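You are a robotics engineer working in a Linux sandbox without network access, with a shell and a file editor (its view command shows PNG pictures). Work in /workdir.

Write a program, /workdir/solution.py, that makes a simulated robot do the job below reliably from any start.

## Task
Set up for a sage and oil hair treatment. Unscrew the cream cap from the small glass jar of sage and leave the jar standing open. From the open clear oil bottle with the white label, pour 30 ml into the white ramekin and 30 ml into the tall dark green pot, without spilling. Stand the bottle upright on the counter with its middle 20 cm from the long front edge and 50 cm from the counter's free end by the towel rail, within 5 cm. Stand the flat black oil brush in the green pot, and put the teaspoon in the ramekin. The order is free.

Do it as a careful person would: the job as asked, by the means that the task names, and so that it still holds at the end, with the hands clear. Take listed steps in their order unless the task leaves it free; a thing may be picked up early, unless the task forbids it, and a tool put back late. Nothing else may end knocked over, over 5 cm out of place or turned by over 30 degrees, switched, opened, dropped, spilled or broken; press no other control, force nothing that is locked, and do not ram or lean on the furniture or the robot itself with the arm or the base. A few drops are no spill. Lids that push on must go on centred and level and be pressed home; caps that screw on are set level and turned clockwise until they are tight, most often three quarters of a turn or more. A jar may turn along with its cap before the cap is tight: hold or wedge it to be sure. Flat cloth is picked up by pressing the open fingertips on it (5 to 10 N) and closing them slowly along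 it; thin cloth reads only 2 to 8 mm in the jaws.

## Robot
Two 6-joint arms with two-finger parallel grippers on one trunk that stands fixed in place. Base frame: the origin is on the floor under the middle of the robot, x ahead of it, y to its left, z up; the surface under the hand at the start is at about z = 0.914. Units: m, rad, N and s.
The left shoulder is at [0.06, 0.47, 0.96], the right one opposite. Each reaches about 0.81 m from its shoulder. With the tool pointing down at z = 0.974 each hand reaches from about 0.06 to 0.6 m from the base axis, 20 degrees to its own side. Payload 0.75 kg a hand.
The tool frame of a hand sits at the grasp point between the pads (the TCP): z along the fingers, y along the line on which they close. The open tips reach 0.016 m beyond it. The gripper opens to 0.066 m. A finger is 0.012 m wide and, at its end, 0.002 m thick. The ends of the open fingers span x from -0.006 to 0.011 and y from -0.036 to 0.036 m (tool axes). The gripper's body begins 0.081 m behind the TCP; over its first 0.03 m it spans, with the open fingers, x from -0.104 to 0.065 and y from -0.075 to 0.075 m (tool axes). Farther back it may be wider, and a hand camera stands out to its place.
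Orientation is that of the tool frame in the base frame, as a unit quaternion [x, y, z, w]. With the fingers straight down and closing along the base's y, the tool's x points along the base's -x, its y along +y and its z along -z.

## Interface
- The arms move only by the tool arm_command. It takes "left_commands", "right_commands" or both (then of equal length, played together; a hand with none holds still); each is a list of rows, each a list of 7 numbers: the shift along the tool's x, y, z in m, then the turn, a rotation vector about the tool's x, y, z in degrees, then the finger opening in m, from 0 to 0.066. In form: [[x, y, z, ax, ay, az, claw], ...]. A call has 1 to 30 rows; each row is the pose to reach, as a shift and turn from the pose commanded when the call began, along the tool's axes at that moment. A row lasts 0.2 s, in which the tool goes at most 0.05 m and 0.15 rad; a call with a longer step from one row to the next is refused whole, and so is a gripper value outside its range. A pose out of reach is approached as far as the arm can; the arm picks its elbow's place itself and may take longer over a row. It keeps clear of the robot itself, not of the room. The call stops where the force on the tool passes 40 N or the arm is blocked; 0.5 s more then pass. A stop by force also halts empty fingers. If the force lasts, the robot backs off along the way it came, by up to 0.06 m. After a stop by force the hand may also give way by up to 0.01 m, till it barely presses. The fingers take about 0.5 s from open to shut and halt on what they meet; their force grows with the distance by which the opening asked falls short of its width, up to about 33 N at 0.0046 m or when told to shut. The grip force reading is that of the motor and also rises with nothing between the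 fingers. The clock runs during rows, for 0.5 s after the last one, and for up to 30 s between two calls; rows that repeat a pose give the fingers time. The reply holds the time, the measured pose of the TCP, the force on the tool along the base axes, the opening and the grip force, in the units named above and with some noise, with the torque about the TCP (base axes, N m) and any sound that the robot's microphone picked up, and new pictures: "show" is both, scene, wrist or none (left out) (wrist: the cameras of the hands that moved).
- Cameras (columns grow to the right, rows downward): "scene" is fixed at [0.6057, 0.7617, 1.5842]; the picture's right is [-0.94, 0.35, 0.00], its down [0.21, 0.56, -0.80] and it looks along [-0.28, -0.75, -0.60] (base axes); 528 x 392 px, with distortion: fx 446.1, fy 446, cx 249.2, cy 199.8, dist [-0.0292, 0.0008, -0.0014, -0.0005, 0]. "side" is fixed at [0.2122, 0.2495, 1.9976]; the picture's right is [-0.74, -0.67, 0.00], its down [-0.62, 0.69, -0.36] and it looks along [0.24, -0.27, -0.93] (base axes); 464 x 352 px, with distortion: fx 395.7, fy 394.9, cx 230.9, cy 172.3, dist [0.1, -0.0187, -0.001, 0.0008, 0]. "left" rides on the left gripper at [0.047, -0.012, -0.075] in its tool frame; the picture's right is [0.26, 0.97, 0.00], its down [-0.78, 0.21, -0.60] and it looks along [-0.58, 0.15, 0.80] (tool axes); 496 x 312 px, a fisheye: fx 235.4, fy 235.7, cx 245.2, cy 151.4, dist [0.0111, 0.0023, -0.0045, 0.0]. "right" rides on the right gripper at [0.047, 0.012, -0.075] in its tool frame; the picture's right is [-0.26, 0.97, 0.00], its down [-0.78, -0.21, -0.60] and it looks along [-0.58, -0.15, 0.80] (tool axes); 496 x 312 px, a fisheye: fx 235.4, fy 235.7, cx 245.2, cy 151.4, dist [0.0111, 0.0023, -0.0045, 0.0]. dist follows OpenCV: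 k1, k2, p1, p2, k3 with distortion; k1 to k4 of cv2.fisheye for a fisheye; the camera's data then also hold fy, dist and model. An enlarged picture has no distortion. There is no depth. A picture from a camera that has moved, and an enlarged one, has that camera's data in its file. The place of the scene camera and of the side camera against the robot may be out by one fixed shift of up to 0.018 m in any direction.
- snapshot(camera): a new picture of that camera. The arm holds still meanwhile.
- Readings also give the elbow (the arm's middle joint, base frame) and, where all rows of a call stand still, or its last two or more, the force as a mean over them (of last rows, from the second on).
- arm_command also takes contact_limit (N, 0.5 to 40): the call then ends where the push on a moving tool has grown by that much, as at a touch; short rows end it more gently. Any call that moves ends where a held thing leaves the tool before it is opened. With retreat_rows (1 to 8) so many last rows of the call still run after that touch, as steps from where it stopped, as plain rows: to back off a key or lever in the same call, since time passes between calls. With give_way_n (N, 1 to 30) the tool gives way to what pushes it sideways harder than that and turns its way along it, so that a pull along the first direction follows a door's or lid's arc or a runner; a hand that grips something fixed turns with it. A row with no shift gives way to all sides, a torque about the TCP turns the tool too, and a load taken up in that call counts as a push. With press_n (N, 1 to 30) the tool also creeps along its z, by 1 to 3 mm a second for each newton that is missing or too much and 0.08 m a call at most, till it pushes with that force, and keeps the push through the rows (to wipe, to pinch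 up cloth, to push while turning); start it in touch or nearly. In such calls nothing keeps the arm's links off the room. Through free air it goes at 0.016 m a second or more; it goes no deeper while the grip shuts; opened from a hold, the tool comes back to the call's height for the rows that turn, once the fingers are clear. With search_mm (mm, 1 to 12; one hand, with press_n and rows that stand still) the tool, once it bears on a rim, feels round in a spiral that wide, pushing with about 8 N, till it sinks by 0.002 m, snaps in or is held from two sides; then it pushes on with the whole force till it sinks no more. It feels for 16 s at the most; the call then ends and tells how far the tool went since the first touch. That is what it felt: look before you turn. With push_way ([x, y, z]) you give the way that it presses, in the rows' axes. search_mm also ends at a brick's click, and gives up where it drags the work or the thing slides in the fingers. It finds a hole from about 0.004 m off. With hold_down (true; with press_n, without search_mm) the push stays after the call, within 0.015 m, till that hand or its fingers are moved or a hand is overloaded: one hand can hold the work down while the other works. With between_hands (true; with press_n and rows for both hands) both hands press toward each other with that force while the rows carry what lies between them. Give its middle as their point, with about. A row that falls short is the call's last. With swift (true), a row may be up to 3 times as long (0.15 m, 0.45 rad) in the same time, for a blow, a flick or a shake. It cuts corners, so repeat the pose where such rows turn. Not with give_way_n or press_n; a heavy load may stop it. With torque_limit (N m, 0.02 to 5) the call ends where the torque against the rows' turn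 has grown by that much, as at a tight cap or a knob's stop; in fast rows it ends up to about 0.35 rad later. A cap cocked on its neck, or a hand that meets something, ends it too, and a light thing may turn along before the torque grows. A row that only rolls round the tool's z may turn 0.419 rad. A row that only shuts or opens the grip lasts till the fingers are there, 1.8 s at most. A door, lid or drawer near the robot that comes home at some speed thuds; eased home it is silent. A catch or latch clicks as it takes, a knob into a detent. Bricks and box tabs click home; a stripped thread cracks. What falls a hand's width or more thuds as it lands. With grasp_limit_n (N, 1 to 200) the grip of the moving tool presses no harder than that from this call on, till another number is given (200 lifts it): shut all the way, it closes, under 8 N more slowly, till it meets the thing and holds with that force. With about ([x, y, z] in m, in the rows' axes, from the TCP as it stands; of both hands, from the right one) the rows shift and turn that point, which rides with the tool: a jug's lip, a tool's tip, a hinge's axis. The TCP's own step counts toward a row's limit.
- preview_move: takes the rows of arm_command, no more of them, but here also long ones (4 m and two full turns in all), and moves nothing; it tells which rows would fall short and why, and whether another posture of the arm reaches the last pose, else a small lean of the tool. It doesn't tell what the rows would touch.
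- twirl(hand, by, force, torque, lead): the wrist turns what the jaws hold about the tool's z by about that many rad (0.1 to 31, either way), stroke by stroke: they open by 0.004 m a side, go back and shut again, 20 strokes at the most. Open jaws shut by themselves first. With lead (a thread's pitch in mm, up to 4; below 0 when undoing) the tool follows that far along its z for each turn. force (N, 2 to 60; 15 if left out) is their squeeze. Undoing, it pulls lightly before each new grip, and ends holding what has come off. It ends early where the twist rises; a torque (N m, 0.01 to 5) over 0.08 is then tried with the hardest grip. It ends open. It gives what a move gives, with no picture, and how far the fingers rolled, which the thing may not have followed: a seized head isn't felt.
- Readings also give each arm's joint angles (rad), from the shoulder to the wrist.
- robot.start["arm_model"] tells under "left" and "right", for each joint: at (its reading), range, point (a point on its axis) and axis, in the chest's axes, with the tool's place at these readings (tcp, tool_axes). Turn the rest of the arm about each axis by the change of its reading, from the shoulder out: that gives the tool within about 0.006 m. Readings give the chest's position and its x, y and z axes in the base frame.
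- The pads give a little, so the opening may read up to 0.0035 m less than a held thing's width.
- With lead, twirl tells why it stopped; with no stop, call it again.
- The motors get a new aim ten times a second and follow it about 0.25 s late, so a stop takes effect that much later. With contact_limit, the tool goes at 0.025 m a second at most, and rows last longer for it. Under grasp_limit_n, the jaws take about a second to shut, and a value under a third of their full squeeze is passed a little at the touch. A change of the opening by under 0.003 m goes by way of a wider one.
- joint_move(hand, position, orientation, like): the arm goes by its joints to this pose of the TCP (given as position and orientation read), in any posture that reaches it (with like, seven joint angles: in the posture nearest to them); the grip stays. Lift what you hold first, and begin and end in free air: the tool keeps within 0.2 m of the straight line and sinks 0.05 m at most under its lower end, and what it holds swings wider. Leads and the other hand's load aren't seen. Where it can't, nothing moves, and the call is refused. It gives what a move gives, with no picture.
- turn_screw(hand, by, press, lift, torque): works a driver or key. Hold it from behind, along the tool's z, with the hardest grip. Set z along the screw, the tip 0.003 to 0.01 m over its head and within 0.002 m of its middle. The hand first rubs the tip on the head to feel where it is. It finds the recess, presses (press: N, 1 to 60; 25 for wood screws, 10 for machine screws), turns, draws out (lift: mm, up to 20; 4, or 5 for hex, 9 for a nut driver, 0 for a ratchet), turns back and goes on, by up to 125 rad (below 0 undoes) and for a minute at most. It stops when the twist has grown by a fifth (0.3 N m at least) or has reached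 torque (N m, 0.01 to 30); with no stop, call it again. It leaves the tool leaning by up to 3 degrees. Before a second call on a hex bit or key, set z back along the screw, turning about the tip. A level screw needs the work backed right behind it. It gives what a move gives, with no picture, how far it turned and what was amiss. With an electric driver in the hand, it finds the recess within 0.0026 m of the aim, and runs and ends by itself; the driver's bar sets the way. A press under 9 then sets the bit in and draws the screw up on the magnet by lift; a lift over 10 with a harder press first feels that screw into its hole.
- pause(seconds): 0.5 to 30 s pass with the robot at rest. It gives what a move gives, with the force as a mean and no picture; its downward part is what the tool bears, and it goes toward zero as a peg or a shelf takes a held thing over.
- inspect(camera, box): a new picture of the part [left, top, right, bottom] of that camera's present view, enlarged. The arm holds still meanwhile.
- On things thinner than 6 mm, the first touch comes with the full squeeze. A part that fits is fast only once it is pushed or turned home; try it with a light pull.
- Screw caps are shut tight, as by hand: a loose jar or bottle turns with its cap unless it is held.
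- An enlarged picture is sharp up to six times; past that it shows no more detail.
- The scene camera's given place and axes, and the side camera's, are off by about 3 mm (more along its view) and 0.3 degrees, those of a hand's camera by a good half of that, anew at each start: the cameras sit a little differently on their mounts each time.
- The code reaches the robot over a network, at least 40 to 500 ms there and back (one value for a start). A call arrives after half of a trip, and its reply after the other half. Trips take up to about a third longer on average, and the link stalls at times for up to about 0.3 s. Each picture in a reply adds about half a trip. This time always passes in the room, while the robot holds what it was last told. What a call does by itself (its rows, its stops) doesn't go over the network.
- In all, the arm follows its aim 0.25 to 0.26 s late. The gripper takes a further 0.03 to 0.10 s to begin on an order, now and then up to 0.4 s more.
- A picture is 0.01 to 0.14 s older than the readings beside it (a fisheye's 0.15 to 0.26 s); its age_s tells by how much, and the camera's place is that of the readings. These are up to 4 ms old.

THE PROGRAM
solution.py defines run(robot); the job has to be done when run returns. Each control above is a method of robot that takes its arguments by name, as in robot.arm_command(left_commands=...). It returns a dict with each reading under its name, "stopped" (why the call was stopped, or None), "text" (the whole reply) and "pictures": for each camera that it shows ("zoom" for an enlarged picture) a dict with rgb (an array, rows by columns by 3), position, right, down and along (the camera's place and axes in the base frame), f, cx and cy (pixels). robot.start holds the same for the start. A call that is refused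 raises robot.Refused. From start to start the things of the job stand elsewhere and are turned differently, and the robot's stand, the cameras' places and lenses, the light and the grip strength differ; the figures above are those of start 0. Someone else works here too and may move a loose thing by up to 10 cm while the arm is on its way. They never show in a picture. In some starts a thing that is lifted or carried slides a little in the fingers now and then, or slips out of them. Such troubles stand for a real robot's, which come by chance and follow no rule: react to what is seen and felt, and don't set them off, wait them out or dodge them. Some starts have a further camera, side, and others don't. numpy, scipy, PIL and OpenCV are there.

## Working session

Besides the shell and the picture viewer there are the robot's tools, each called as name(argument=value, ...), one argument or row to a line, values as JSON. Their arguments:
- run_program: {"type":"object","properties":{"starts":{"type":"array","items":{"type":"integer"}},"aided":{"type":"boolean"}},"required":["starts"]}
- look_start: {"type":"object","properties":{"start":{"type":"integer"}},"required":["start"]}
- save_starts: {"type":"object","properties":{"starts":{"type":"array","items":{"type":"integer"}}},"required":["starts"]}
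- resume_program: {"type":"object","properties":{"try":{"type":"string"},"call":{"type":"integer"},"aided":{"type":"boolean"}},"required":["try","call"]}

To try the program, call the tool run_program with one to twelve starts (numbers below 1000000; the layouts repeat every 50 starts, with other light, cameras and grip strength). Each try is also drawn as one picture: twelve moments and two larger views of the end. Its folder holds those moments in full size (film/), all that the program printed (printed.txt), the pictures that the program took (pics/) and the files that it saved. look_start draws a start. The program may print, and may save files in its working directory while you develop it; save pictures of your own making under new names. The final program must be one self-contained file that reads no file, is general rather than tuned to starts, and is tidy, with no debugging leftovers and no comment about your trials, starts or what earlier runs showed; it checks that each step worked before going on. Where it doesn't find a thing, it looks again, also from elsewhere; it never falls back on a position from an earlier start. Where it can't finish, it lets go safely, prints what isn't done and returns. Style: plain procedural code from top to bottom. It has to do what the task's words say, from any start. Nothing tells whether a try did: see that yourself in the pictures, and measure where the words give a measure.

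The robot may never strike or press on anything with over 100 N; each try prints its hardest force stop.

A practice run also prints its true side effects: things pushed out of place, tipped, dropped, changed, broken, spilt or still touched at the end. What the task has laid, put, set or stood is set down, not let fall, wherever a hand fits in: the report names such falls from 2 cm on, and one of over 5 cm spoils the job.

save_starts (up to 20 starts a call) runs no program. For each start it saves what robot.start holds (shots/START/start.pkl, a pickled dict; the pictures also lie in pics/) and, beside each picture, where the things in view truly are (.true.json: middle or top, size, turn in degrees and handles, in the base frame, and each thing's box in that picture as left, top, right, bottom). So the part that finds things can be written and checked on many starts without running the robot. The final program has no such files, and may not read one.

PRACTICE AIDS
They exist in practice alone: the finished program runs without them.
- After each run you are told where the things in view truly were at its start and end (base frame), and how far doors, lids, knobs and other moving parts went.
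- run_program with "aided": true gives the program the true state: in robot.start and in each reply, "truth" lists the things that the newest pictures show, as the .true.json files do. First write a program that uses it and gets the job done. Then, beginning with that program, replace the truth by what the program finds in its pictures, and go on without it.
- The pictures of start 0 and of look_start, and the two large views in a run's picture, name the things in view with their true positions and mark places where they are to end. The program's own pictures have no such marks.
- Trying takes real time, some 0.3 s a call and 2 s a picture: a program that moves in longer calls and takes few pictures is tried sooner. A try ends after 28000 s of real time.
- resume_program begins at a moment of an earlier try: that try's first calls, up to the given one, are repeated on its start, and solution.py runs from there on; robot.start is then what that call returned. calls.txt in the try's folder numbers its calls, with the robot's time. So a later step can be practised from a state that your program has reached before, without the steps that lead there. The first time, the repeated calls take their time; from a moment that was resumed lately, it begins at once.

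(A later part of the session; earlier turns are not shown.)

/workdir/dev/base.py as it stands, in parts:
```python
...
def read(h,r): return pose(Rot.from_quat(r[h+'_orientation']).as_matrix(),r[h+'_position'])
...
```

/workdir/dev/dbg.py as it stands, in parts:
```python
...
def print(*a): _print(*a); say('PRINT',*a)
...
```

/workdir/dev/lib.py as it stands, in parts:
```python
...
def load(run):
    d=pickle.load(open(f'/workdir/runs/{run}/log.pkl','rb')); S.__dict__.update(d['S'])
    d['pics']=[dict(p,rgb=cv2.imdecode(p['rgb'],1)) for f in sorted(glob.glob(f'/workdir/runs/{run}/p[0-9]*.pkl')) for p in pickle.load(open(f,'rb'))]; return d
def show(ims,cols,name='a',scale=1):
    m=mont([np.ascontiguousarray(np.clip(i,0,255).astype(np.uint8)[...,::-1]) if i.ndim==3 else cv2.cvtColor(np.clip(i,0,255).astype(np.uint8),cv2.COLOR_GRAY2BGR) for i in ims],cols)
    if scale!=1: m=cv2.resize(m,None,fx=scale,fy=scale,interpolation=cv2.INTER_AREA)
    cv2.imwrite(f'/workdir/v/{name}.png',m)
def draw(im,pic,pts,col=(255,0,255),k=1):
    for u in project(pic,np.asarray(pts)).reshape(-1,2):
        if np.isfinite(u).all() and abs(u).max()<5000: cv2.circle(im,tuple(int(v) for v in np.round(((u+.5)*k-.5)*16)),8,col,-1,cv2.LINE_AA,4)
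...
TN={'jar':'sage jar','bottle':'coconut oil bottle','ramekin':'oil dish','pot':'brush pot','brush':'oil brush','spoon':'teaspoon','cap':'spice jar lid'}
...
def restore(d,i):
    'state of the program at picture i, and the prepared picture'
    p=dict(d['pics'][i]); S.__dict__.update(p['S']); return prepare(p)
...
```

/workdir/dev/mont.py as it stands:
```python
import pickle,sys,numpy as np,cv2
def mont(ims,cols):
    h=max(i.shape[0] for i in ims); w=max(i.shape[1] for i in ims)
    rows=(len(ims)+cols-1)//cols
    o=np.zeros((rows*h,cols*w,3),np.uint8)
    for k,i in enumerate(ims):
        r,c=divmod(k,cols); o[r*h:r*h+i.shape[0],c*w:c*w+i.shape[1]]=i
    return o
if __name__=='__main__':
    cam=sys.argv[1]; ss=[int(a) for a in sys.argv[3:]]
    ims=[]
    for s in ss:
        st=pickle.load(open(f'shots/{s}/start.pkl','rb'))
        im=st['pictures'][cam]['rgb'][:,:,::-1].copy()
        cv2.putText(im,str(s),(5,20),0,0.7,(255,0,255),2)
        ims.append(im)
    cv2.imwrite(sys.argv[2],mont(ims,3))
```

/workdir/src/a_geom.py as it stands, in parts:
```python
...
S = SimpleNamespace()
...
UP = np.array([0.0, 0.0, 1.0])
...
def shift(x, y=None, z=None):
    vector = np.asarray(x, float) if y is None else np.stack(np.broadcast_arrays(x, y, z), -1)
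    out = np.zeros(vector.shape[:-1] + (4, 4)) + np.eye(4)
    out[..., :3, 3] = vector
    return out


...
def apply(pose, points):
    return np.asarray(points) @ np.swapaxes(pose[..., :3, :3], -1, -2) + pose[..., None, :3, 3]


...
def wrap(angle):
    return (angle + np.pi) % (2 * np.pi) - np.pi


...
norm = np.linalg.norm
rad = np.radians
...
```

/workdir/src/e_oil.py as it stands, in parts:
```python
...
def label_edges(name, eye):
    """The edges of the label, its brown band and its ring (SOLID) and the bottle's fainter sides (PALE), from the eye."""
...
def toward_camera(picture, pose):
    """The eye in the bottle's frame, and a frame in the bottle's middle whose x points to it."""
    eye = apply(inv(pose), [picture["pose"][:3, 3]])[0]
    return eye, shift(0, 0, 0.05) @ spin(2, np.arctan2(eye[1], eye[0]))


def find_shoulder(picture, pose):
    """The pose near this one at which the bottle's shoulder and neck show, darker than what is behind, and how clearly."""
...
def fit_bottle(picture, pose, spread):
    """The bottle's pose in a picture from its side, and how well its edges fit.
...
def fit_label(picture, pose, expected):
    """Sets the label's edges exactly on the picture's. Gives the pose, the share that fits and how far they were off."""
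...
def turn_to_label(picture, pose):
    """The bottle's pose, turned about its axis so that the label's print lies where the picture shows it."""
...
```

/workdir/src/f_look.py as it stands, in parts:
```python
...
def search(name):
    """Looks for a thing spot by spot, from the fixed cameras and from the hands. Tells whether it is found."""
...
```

View /workdir/v/a.png

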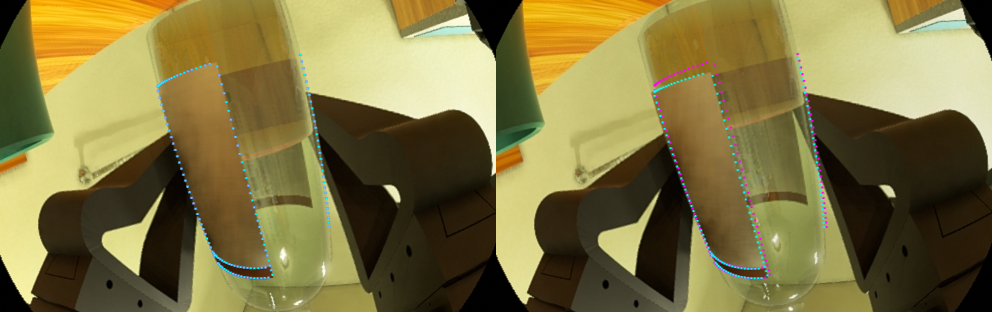

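```bash
cd /workdir; python3 - <<'EOF'
import glob,re,numpy as np
n=0
for f in sorted(glob.glob('runs/0*/trace.txt')):
    if f[5:8]<'014': continue
    L=open(f).read().split('\n')
    for i,l in enumerate(L):
        if ' TIP ' in l:
            h=[x for x in L[i:i+25] if 'in_hand' in x]; p=[x for x in L[i:i+30] if 'POURED' in x]
            if not h or not p: continue
            n+=1; m=re.search(r'd(\[.*?\]) r(\[.*?\])',h[0]); d,r=eval(m[1]),eval(m[2]); w,g=map(float,re.search(r'want (\S+) got (\S+)',p[0]).groups())
            if np.linalg.norm(d)>3 or np.linalg.norm(r[:2])>1.2 or abs(g-w)>3.5+.1*w: print(f[5:-10],h[0].split('bottle')[1][:70],p[0].split('POURED')[1][:50])
print(n)
EOF
cat > /tmp/n4.py <<'EOF'
exec(open('/workdir/dev/lib.py').read())
ims=[]
for run,i in (('022_start354',20),('022_start357',44),('022_start366',54),('022_start366',55)):
    d=load(run); p=restore(d,i); im=p['rgb'].copy()
    rough,o=find_shoulder(p,S.place['bottle']); spread=[0.004, 0.001, 0.002, 0, 0, rad(5)]
    pose = turn_to_label(p, fit_bottle(p, turn_to_label(p, rough), spread)[0])
    starts = [pose] + [shift(rough[:3, 3] - pose[:3, 3] + z * UP) @ pose for z in (-0.003, 0.003)]
    pose, q = max((fit_bottle(p, s, spread) for s in starts), key=lambda pair: pair[1])
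    t=p['truth'][TN['bottle']]
    print(run,i,o,q,fit_label(p,pose,pose)[1],(pose[:3,3]-t['centre']).round(3),np.degrees(wrap(np.arctan2(pose[1,0],pose[0,0])-rad(t['yaw']))))
    draw(im,p,apply(pose,label_edges('bottle',toward_camera(p,pose)[0])[0]),(0,255,255)); ims.append(im)
show(ims,2)
EOF
python3 /tmp/n4.py
```

```text
014_start33  d[0.3, -0.1, -0.2] r[-0.2, -0.1, 0.2] gap 0.0436 true[-4, -4, 1] yaw-  pot want 18.6 got 4.4 sum 4.4 left 129.5 e -1.66 
014_start43  d[-0.7, 0.0, -0.2] r[-0.0, 0.1, 0.1] gap 0.0444 true[-6, -7, 2] yaw4   ramekin want 18.6 got 25.3 sum 25.3 left 93.9 e 0
014_start43  d[0.0, 0.0, 0.0] r[-0.0, -0.0, -0.0] gap 0.0444 true[-7, -7, 1] yaw4   ramekin want 2.0 got 6.6 sum 34.6 left 84.6 e 0.5
015_start25  d[-1.1, 1.0, 0.7] r[0.7, 1.9, -0.9] gap 0.0442 true[-1, 0, 2] yaw-3 t  ramekin want 7.8 got 15.5 sum 32.9 left 86.6 e 0.
015_start25  d[-0.3, 0.2, -3.2] r[0.0, 0.1, -0.3] gap 0.0439 true[-2, 0, 0] yaw-4   pot want 2.8 got 2.8 sum 29.9 left 56.8 e 0.16 mi
015_start27  d[-2.8, 0.7, -4.9] r[0.1, -0.9, 1.7] gap 0.0428 true[2, 2, 4] yaw-4 t  pot want 5.0 got 4.9 sum 26.9 left 63.4 e -0.30 m
015_start33  d[-2.4, 0.9, 0.3] r[0.1, 1.2, 0.3] gap 0.0418 true[-4, -1, 4] yaw-4 t  pot want 18.6 got 26.3 sum 26.3 left 63.4 e 0.54 
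015_start33  d[-9.5, 1.9, -1.8] r[0.2, 2.2, -0.3] gap 0.0403 true[-3, -1, 5] yaw-5  pot want 3.7 got 3.9 sum 30.2 left 59.4 e 0.56 mi
017_start250  d[-7.7, 4.5, -0.9] r[0.8, 1.1, -0.4] gap 0.0402 true[1, 0, 4] yaw-3 t  pot want 4.7 got 8.8 sum 31.2 left 56.8 e 0.12 mi
017_start253  d[-2.1, 2.3, -0.5] r[1.7, 1.8, 2.2] gap 0.0431 true[0, -7, 1] yaw-2 t  ramekin want 4.5 got 1.0 sum 26.6 left 91.6 e -2.
017_start253  d[-0.9, 1.2, -0.1] r[1.0, 1.0, -0.6] gap 0.0431 true[1, -7, 0] yaw-3   ramekin want 3.4 got 11.4 sum 38.0 left 80.2 e -1
017_start253  d[3.2, 2.1, -1.2] r[0.7, -1.2, 1.9] gap 0.0426 true[3, -3, 2] yaw2 ti  pot want 18.6 got 29.3 sum 29.3 left 51.0 e -0.96
018_start262  d[2.1, 2.1, -3.8] r[0.2, -0.2, 1.4] gap 0.0429 true[4, 2, 2] yaw3 til  ramekin want 18.6 got 19.0 sum 19.0 left 100.5 e 
018_start262  d[1.8, 1.0, -2.3] r[0.6, -1.1, -0.1] gap 0.0429 true[3, 1, 1] yaw3 ti  ramekin want 1.6 got 4.5 sum 32.9 left 86.6 e 0.6
018_start280  d[2.2, 1.9, -1.1] r[0.6, -0.9, -3.9] gap 0.0428 true[6, 2, 3] yaw4 ti  ramekin want 1.5 got 3.6 sum 32.0 left 87.8 e -0.
018_start281  d[-0.0, 0.0, -0.0] r[0.0, -0.0, 0.0] gap 0.0435 true[-2, 0, 1] yaw3 t  ramekin want 18.6 got 12.0 sum 12.0 left 107.9 e 
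019_start287  d[2.6, 2.2, -1.0] r[0.2, -0.3, 0.2] gap 0.0415 true[4, 6, 6] yaw3 til  pot want 8.8 got 7.1 sum 23.5 left 64.2 e -0.94 m
019_start288  d[-0.0, 0.0, 0.0] r[0.0, 0.0, -0.0] gap 0.0435 true[1, 1, 0] yaw-1 ti  pot want 18.6 got 12.8 sum 12.8 left 78.6 e -0.50
019_start288  d[0.3, 1.4, -1.2] r[0.1, 0.0, 0.7] gap 0.0435 true[-4, 2, -4] yaw0 ti  pot want 2.8 got -1.1 sum 25.2 left 66.1 e -2.52 
019_start290  d[-0.3, -0.3, -2.5] r[-0.5, -1.1, 2.1] gap 0.0429 true[-6, -2, 3] yaw  pot want 5.4 got 4.7 sum 26.7 left 61.1 e 0.02 mi
020_start282  d[-4.1, 1.2, -0.0] r[0.4, 1.5, 2.2] gap 0.0425 true[5, 1, 3] yaw-4 ti  ramekin want 2.1 got 3.0 sum 30.5 left 90.3 e 0.2
021_start299  d[5.1, 2.0, -1.8] r[0.8, -1.3, 2.3] gap 0.0426 true[0, 5, 1] yaw3 til  ramekin want 8.9 got 7.5 sum 23.6 left 95.5 e -0.
021_start299  d[-0.0, -0.0, 0.0] r[0.0, -0.0, -0.0] gap 0.0426 true[0, 5, 2] yaw3 t  ramekin want 4.4 got 9.8 sum 33.4 left 85.8 e 0.2
022_start358  d[-1.2, 0.0, 1.4] r[1.0, 2.0, 1.5] gap 0.043 true[-2, 6, 7] yaw-3 til  pot want 3.7 got 15.9 sum 40.8 left 48.8 e 0.18 m
327
022_start354 20 0.8209761903762818 0.793001651763916 0.7684540275535877 [-0.012  0.003 -0.069] -7.521303474675321
022_start357 44 0.5954465270042419 0.9322768449783325 0.9241357668142602 [-0.007 -0.001 -0.067] -6.252796987218811
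022_start366 54 0.7047363601684571 0.8738677501678467 0.8217417094587656 [-0.002  0.008 -0.065] -15.663351220045694
022_start366 55 0.9081833090782165 0.7698509097099304 0.7172404888825349 [ 0.     0.002 -0.066] -0.8007429200686789
```

View /workdir/v/a.png

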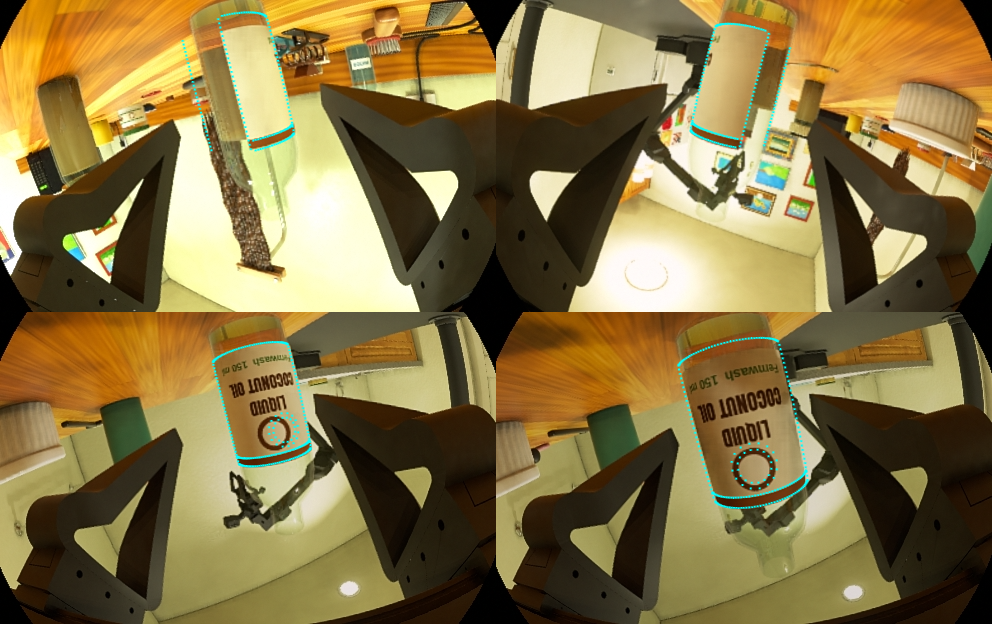

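```bash
cd /workdir; wc -l src/*.py; cat src/a_geom.py src/b_move.py
```

```text
  299 src/a_geom.py
  167 src/b_move.py
  236 src/c_see.py
  329 src/d_find.py
  176 src/e_oil.py
  250 src/f_look.py
  555 src/g_task.py
 2012 total
"""Sets up a sage and oil hair treatment with two arms."""
from types import SimpleNamespace

import cv2
import numpy as np
from scipy.optimize import least_squares
from scipy.sparse.csgraph import dijkstra
from scipy.spatial.transform import Rotation

S = SimpleNamespace()
HANDS = ("right", "left")
OTHER = {"right": "left", "left": "right"}
VESSELS = ("ramekin", "pot")
COUNTER = 0.914
OPEN = 0.066
UP = np.array([0.0, 0.0, 1.0])


class GiveUp(Exception):
    """A step cannot be finished."""


# ---------------------------------------------------------------- geometry

def spin(axis, angle):
    """Poses that turn by the given angles about the x (0), y (1) or z (2) axis."""
    angle = np.asarray(angle, float)
    out = np.zeros(angle.shape + (4, 4))
    i, j = (axis + 1) % 3, (axis + 2) % 3
    out[..., axis, axis] = out[..., 3, 3] = 1
    out[..., i, i] = out[..., j, j] = np.cos(angle)
    out[..., j, i] = np.sin(angle)
    out[..., i, j] = -np.sin(angle)
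    return out


def shift(x, y=None, z=None):
    vector = np.asarray(x, float) if y is None else np.stack(np.broadcast_arrays(x, y, z), -1)
    out = np.zeros(vector.shape[:-1] + (4, 4)) + np.eye(4)
    out[..., :3, 3] = vector
    return out


def twist(vector):
    """The pose with this shift (first three numbers) and rotation vector (last three)."""
    out = shift(vector[:3])
    out[:3, :3] = Rotation.from_rotvec(vector[3:]).as_matrix()
    return out


def untwist(pose):
    return np.r_[pose[:3, 3], Rotation.from_matrix(pose[:3, :3]).as_rotvec()]


def apply(pose, points):
    return np.asarray(points) @ np.swapaxes(pose[..., :3, :3], -1, -2) + pose[..., None, :3, 3]


def combos(*values):
    return [v.ravel() for v in np.meshgrid(*values, indexing="ij")]


def wrap(angle):
    return (angle + np.pi) % (2 * np.pi) - np.pi


inv = np.linalg.inv
norm = np.linalg.norm
rad = np.radians
LEVEL_TOOL = spin(1, np.pi / 2)
PADS, HAND_CAMERA = shift(0, 0, 0.012), np.array([0.047, 0, -0.075])


def aim(yaw, pitch, roll=0.0):
    """Tool orientation: heading, pitch below the horizon and roll about the fingers."""
    return spin(2, yaw) @ spin(1, pitch) @ spin(0, roll) @ LEVEL_TOOL


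# ---------------------------------------------------------------- arm model

SHOULDER = {"left": np.array([0.06, 0.47, 0.96]), "right": np.array([0.06, -0.47, 0.96])}
JOINT_SIGN = {"left": np.array([-1, 1, 1, -1, 1, -1]), "right": np.ones(6)}
UPPER_ARM, FOREARM, HAND_LENGTH = (0.0596, 0.0, 0.3), 0.3, 0.1997
LOWEST = np.array([-3.05, -1.81, 0.04, -3.05, -1.83, -3.05])
HIGHEST = np.array([3.05, 1.22, 3.10, 3.05, 2.19, 3.05])
READY = rad([0, -35, 100, 0, 100, 0])


def links(origin, q):
    """Poses of the elbow, the wrist and the tool at the joint angles q."""
    q = np.asarray(q)
    elbow = shift(origin) @ spin(2, q[..., 0]) @ spin(1, q[..., 1]) @ shift(UPPER_ARM)
    wrist = elbow @ spin(1, q[..., 2] - np.pi / 2) @ shift(FOREARM, 0, 0) @ spin(0, q[..., 3])
    tool = wrist @ spin(1, q[..., 4]) @ spin(0, q[..., 5]) @ shift(HAND_LENGTH, 0, 0) @ LEVEL_TOOL
    return elbow, wrist, tool


def solve_links(origin, pose):
    """Both wrist postures (first axis) that give the tool poses; NaN where out of reach."""
    w = pose[..., :3, 3] - HAND_LENGTH * pose[..., :3, 2] - origin
    a, b, d = norm(UPPER_ARM), FOREARM, norm(w, axis=-1)
    with np.errstate(invalid="ignore"):
        rise = np.arctan2(w[..., 2], norm(w[..., :2], axis=-1)) + np.arccos((a * a + d * d - b * b) / (2 * a * d))
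        dip = np.pi - np.arccos((a * a + b * b - d * d) / (2 * a * b)) - rise
    q1 = np.arctan2(w[..., 1], w[..., 0])
    q2 = np.pi / 2 - rise - np.arctan2(UPPER_ARM[0], UPPER_ARM[2])
    rest = spin(1, -dip) @ spin(2, -q1) @ pose @ LEVEL_TOOL.T
    bend = np.arccos(np.clip(rest[..., 0, 0], -1, 1))
    return np.stack([np.stack([q1, q2, dip - q2 + np.pi / 2, np.arctan2(s * rest[..., 1, 0], -s * rest[..., 2, 0]),
                               s * bend, np.arctan2(s * rest[..., 0, 1], s * rest[..., 0, 2])], -1) for s in (1, -1)])


def joints(hand):
    return np.array(S.reply[hand + "_joint angles"])[[0, 1, 3, 4, 5, 6]] * JOINT_SIGN[hand]


def read_pose(hand):
    pose = shift(S.reply[hand + "_position"])
    pose[:3, :3] = Rotation.from_quat(S.reply[hand + "_orientation"]).as_matrix()
    return pose


def true_links(hand, q):
    """Where the links truly are at the readings q, by the calibration."""
    error = S.error[hand]
    return links(SHOULDER[hand] + error[6:], q + error[:6])


def tool_pose(hand, q=None):
    return true_links(hand, joints(hand) if q is None else q)[2]


def postures(hand, pose):
    """The readings, for both wrist postures, at which the tool truly has these poses."""
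    error = S.error[hand]
    return solve_links(SHOULDER[hand] + error[6:], pose) - error[:6]


def nearest(options, like):
    return options[np.nan_to_num(np.abs(options - like).sum(-1), nan=99).argmin()]


def within_limits(q, margin=rad(5)):
    return ((q > LOWEST + margin) & (q < HIGHEST - margin)).all(-1) & (q[..., 2] > rad(20) + margin)


def strain(q):
    """How awkward postures are: stretched, close to a joint's end or with a straight wrist."""
    near_end = np.maximum(0, 1 - np.minimum(q - LOWEST, HIGHEST - q) / rad(25))
    stretched = np.maximum(0, (rad(50) - q[..., 2]) / rad(20))
    straight = np.maximum(0, 1 - np.abs(q[..., 4]) / rad(22))
    cost = (near_end ** 2).sum(-1) + stretched ** 2 + 2 * straight ** 2 + 0.2 * np.maximum(0, np.abs(q[..., 3]) - 1.6)
    return np.where(within_limits(q), cost, np.inf)


# ---------------------------------------------------------------- room to move

BODY_BALLS = np.array([(x, y, -0.088, 0.019) for x in (-0.007, 0.007) for y in np.linspace(-0.062, 0.062, 6)]
                      + [(0.052, y, -0.082, 0.014) for y in (-0.012, 0.012)]
                      + [(x, y, z, 0.017) for x, z in ((-0.098, -0.11), (-0.075, -0.123)) for y in (-0.009, 0.009)]
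                      + [(0.005, 0, -0.11, 0.028), (-0.025, 0, -0.115, 0.026), (-0.05, 0, -0.125, 0.018),
                         (0, 0, -0.16, 0.038), (0, 0, -0.2, 0.038)])
FOREARM_BALLS = np.array([(-d, 0, 0.005, 0.042) for d in (0.05, 0.1, 0.16, 0.23, 0.3)])
UPPER_ARM_BALLS = np.array([(0, 0, 0, 0.068), (-0.05, 0, 0, 0.068)] + [(-0.06, 0, -0.04 * k, 0.045) for k in range(1, 9)])


def finger_balls(gap):
    """Balls (x, y, z, radius in the tool frame) that cover the fingers."""
    stations = ((0.014, 0.002, 0.0, 0.002), (0.002, 0.005, 0.001, 0.004), (-0.012, 0.008, 0.002, 0.007),
                (-0.03, 0.013, 0.003, 0.011), (-0.05, 0.019, 0.005, 0.013), (-0.068, 0.009, 0.005, 0.013))
    return np.array([(0.001 + x, side * (gap / 2 + inner + radius), z, radius) for side in (-1, 1)
                     for z, half_width, inner, radius in stations for x in (-half_width, half_width)])


def arm_balls(hand, q, gap, load=None):
    """Centres and radii of the balls that cover the forearm, the hand and its load (name, pose in the tool)."""
    _, wrist, tool = true_links(hand, q)
    balls = np.vstack([BODY_BALLS, finger_balls(gap)] + ([placed_balls(*load)] if load else []))
    centres = np.concatenate([apply(wrist, FOREARM_BALLS[:, :3]), apply(tool, balls[:, :3])], -2)
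    return centres, np.r_[FOREARM_BALLS[:, 3], balls[:, 3]]


def room_clearance(centres, radii, excused):
    """The least distance of the balls from the counter, the things on it and the clutter at its back.

    `excused` tells, for a thing or the counter, which of the balls may touch it.
    """
    x, y, z = np.moveaxis(centres - COUNTER * UP, -1, 0)
    free = np.minimum(np.minimum(S.edge + 0.43 - x, np.maximum(S.edge + 0.31 - x, z - 0.04)), z + 0.04)
    free = np.minimum(free, np.maximum(z, np.maximum(S.edge - x, y - S.end)) + excused.get("counter", 0))
    for name in S.place:
        for px, py, radius, top in posts(name):
            side, over = np.hypot(x - px, y - py) - radius, z - top
            distance = np.hypot(np.maximum(side, 0), np.maximum(over, 0)) + np.minimum(np.maximum(side, over), 0)
            free = np.minimum(free, distance + excused.get(name, 0))
    return (free - radii).min(-1)


def clearance(hand, q, gap, load=None, touch=()):
    """The room round the arm at the readings q. Its load may touch what `touch` names; its fingers too, but no vessel."""
    centres, radii = arm_balls(hand, q, gap, load)
    past_body = np.arange(len(radii)) - len(FOREARM_BALLS) - len(BODY_BALLS)
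    free = room_clearance(centres, radii, {name: past_body >= (name in VESSELS) * len(finger_balls(gap)) for name in touch})
    others, other_radii = arm_balls(OTHER[hand], joints(OTHER[hand]), OPEN)
    for other, radius in zip(others[::3], other_radii[::3]):
        free = np.minimum(free, (norm(centres - other, axis=-1) - radii).min(-1) - radius - 0.015)
    return free


def rate_postures(hand, poses, gap, load=None, touch=()):
    """The cost of each option, which is a run of tool poses, in both wrist postures, and the readings for them."""
    q = postures(hand, poses)
    cost = strain(q).max(-1) + 4 * np.maximum(0, np.abs(np.diff(q, axis=-2)).max((-1, -2), initial=0) - 0.6)
    cost += 0.05 * np.abs(q[..., 0, :] - joints(hand)).sum(-1)
    usable = cost < 10
    room = clearance(hand, q[usable], gap, load, touch).min(-1)
    cost[usable] += np.where(room > 0.002, (np.maximum(0, 0.025 - room) / 0.01) ** 2, np.inf)
    cost[~usable] = np.inf
    return cost, q


def cheaper(cost, q):
    return cost.min(0), np.where((cost[0] <= cost[1])[:, None, None], q[0], q[1])


def rate(*arguments):
    return cheaper(*rate_postures(*arguments))


def between(qa, qb, step=0.04):
    """Postures from qa to qb. While the wrist passes through straight, the other joints rest."""
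    corners = [qa, qb]
    if qa[4] * qb[4] < 0:
        middle = qa + (qb - qa) * qa[4] / (qa[4] - qb[4])
        corners[1:1] = [middle + np.eye(6)[4] * np.clip(q[4], -0.25, 0.25) for q in (qa, qb)]
    return np.vstack([np.linspace(a, b, int(np.abs(b - a) @ [1, 1, 1, 0.5, 0.5, 0.3] / step) + 2)
                      for a, b in zip(corners, corners[1:])])


def find_route(hand, start, goal, gap, load=None, margin=0.025):
    """Joint waypoints from start to goal that keep clear of the room and keep a round load nearly upright."""
    upright = load[1][:3, 2] if load and load[0] in ROUND else None
    ends = np.array([start, goal])
    end_poses = tool_pose(hand, ends)
    end_room = clearance(hand, ends, gap, load)

    def fits(q):
        poses = tool_pose(hand, q)
        away = norm(poses[:, None, :3, 3] - end_poses[:, :3, 3], axis=-1)
        need = np.minimum(margin, (end_room - 0.003 + 0.15 * away).min(-1))
        good = (clearance(hand, q, gap, load) > need) & (q[:, 2] > min(rad(32), ends[:, 2].min()) - 0.01)
        if upright is not None:
            good &= poses[:, 2, :3] @ upright > min(np.cos(rad(30)), (end_poses[:, 2, :3] @ upright).min() - 0.05)
        return good

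    if fits(between(start, goal)).all():
        return [goal]
    random = np.random.default_rng(0)
    for count, spread in ((150, 0.04), (300, 0.07), (600, 0.1)):
        mix = np.clip(random.uniform(-0.3, 1.3, (count, 1)), 0, 1)
        poses = tool_pose(hand, start + (mix if upright is None else mix.round()) * (goal - start))
        places = end_poses[0, :3, 3] + mix * (end_poses[1, :3, 3] - end_poses[0, :3, 3])
        places += random.normal(0, spread, (count, 3)) * [1, 1, 0] + random.uniform(0, 3 * spread, (count, 1)) * UP
        poses = spin(2, random.normal(0, 8 * spread, count)) @ poses @ spin(1, random.normal(0, 0.15, count))
        poses[:, :3, 3] = places
        nodes = postures(hand, poses).reshape(-1, 6)
        nodes = nodes[within_limits(nodes) & (np.abs(nodes[:, 4]) > 0.25)]
        nodes = np.vstack([ends, nodes[fits(nodes)]])
        cost = norm((nodes[:, None] - nodes) * [1, 1, 1, 0.4, 0.5, 0.25], axis=-1) + 0.08
        checked = set()
        for _ in range(3 * count):
            lengths, before = dijkstra(cost, indices=0, return_predecessors=True)
            if np.isinf(lengths[1]):
                break
            route = [1]
            while route[0]:
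                route.insert(0, before[route[0]])
            for a, b in zip(route, route[1:]):
                if (a, b) not in checked and not fits(between(nodes[a], nodes[b])).all():
                    cost[a, b] = cost[b, a] = np.inf
                    break
                checked.add((a, b))
            else:
                return list(nodes[route[1:]])
    return None


def straight(hand, q, pose, step=0.006):
    """Joint waypoints that take the tool from the readings q along a straight line to the pose."""
    first = tool_pose(hand, q)
    change = untwist(inv(first) @ pose)
    count = int(max(norm(change[:3]) / step, norm(change[3:]) / (8 * step))) + 1
    path = []
    for k in range(1, count + 1):
        q = nearest(postures(hand, first @ twist(change * k / count)), q)
        if not within_limits(q, 0):
            raise GiveUp("a straight move is out of reach")
        path.append(q)
    return path


# ---------------------------------------------------------------- moving

DEAD_BAND = rad([0.1, 0.8, 0.45, 0.05, 0.15, 0.1])


def call(control, **arguments):
    reply = getattr(S.robot, control)(**arguments)
    if "left_position" in reply:
        S.reply = reply
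    return reply


def sag(q):
    """How far the joints rest from their command under the arm's own weight."""
    elbow, wrist, _ = links(np.zeros(3), q)
    reach = norm(elbow[:2, 3]) * np.sign(q[1] + 0.2) + 0.9 * norm(wrist[:2, 3])
    return rad([0, 1.9 * reach, 0.1, 0, 0.4 * np.cos(q[1] + q[2] + q[4] - np.pi / 2), 0])


def restart_command(hand):
    """The robot has made the measured pose its commanded one."""
    S.command[hand] = joints(hand)
    S.pull[hand] = np.clip(sag(joints(hand)) / DEAD_BAND, -1, 1)


def send(hand, commands, claw, **options):
    """Sends joint commands as tool rows. Tells whether they all ran as asked."""
    S.claw[hand] = claw
    poses = [links(SHOULDER[hand], S.command[hand])[2]]
    rows = []
    for command in commands:
        last = rows[-1] if rows else S.command[hand]
        change = untwist(inv(poses[-1]) @ links(SHOULDER[hand], command)[2])
        for part in np.linspace(last, command, int(max(norm(change[:3]) / 0.042, norm(change[3:]) / 0.125)) + 2)[1:]:
            rows.append(part)
            poses.append(links(SHOULDER[hand], part)[2])
    for first in range(0, len(rows), 30):
        steps = [untwist(inv(poses[first]) @ pose) for pose in poses[first + 1:first + 31]]
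        for last, step in zip(steps, steps[1:]):
            if last[3:] @ step[3:] < -1:
                step[3:] *= 1 - 2 * np.pi / norm(step[3:])
        table = [[*map(float, step[:3]), *map(float, np.degrees(step[3:])), float(claw)] for step in steps]
        reply = call("arm_command", **{hand + "_commands": table}, **options)
        if reply["stopped"] or "out of reach" in reply["text"]:
            restart_command(hand)
            return False
        S.command[hand] = rows[first + len(steps) - 1]
    return True


def follow(hand, path, claw=None, **options):
    """Leads the joints through the readings in path, making up for their sag and friction."""
    here = joints(hand)
    lead = S.command[hand] - here + sag(here) - S.pull[hand] * DEAD_BAND
    commands = []
    for q in [here] * (len(path) > 1) + list(path):
        step = (path[0] if q is here else q) - here
        S.pull[hand] = np.where(np.abs(step) > rad(0.03), np.sign(step), S.pull[hand])
        commands.append(q + lead - sag(q) + S.pull[hand] * DEAD_BAND)
        here = q
    return send(hand, commands, S.claw[hand] if claw is None else claw, **options)


def settle(hand, goal, tolerance=0.0012, rounds=6):
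    """Corrects the joints until the tool is where the readings `goal` put it."""
    for _ in range(rounds):
        here = joints(hand)
        miss = untwist(inv(tool_pose(hand, goal)) @ tool_pose(hand))
        if norm(miss[:3]) < tolerance and norm(miss[3:]) < 6 * tolerance:
            return True
        wanted = np.where(np.abs(goal - here) > tolerance * np.array([1, 1, 1.3, 2.5, 2.5, 2.5]), goal, here)
        follow(hand, [wanted])
        stuck = (wanted != here) & (np.abs(joints(hand) - here) < 0.3 * np.abs(wanted - here))
        S.pull[hand] = S.pull[hand] * np.where(stuck, 0.7, 1)
    return norm(untwist(inv(tool_pose(hand, goal)) @ tool_pose(hand))[:3]) < 4 * tolerance


def paced(hand, start, route, speed):
    """The route as one posture per row, at about this tool speed and eased at its ends."""
    fine = np.vstack([between(a, b, 0.01) for a, b in zip([start] + route, route)])
    poses = tool_pose(hand, fine)
    turns = norm(np.diff(poses[:, :3, :3], axis=0), axis=(1, 2)) / np.sqrt(2)
    effort = np.maximum.reduce([norm(np.diff(poses[:, :3, 3], axis=0), axis=1), 0.3 * turns,
                                0.2 * np.abs(np.diff(fine, axis=0)).max(1)])
    along = np.r_[0, np.cumsum(effort + 1e-9)]
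    count = int(along[-1] / (0.2 * speed)) + 3
    pace = np.minimum(np.minimum(np.arange(1, count + 1), np.arange(count, 0, -1)), 3)
    marks = along[-1] * np.cumsum(pace) / pace.sum()
    return list(np.stack([np.interp(marks, along, column) for column in fine.T], -1))


def travel(hand, goal, claw=None, tolerance=0.004):
    """Takes the arm through free space to the readings `goal`. With a load, a stop ends it, to let the caller look."""
    gap = S.reply[hand + "_finger_gap"] if claw is None else claw
    load = S.held.get(hand)
    for attempt in range(4):
        route = find_route(hand, joints(hand), goal, gap, load)
        if route is None:
            raise GiveUp(f"the {hand} arm finds no free way")
        done = follow(hand, paced(hand, joints(hand), route, (0.13 if load else 0.18) / (1 + attempt)), claw)
        check_grip(hand)
        if done:
            settle(hand, goal, tolerance)
        if load or (done and np.abs(joints(hand) - goal).max() < rad(6)):
            return
    raise GiveUp(f"the {hand} arm is held up")


def glide(hand, pose, step=0.008, tolerance=0.0015, rounds=6):
    """Moves the tool in a straight line to the pose."""
    for _ in range(3):
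        path = straight(hand, joints(hand), pose, step)
        done = follow(hand, path)
        check_grip(hand)
        if done:
            return settle(hand, path[-1], tolerance, rounds)
    return False


def touch_down(hand, pose):
    """Lowers the tool from just above the pose in small steps, until something bears it."""
    glide(hand, shift(0, 0, 0.01) @ pose, step=0.004, rounds=3)
    stalls = 0
    for _ in range(12):
        before = tool_pose(hand)
        follow(hand, straight(hand, joints(hand), shift(0, 0, -0.003) @ before))
        height = tool_pose(hand)[2, 3]
        stalls = stalls + 1 if before[2, 3] - height < 0.001 else 0
        if stalls > 2 or (stalls and S.reply[hand + "_contact_force"][2] > 11) or height < pose[2, 3] - 0.012:
            return


def roll_to(hand, angle, speed=35):
    """Turns the last joint alone to this reading, at so many degrees a second."""
    for _ in range(3):
        here = joints(hand)
        steps = np.linspace(0, angle - here[5], int(abs(angle - here[5]) / rad(speed) / 0.2) + 2)[1:]
        done = follow(hand, list(here + np.outer(steps, np.eye(6)[5])))
        check_grip(hand)
        if done:
            return


def fingers(hand, claw):
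    for _ in range(3):
        if send(hand, [S.command[hand]] * 2, claw):
            break
    return S.reply[hand + "_finger_gap"]


def by_neck(grips):
    return (inv(grips) @ PADS)[..., 2, 3] > NECK - 0.015


def check_grip(hand):
    """Gives up the step if the jaws tell that the load has slipped out, or the bottle down to its neck."""
    if hand in S.held:
        name, grip = S.held[hand]
        gap = S.reply[hand + "_finger_gap"]
        if gap < 0.35 * WIDTH[name] - 0.0012:
            S.lost[name] = tool_pose(hand) @ S.held.pop(hand)[1]
            raise GiveUp(f"the {name} slipped out of the fingers")
        if name == "bottle" and gap < 0.75 * WIDTH[name] and not by_neck(grip):
            S.held[hand] = (name, grip @ shift(0, 0, (inv(grip) @ PADS)[2, 3] - NECK))
            raise GiveUp("the bottle slid down to its neck")
```

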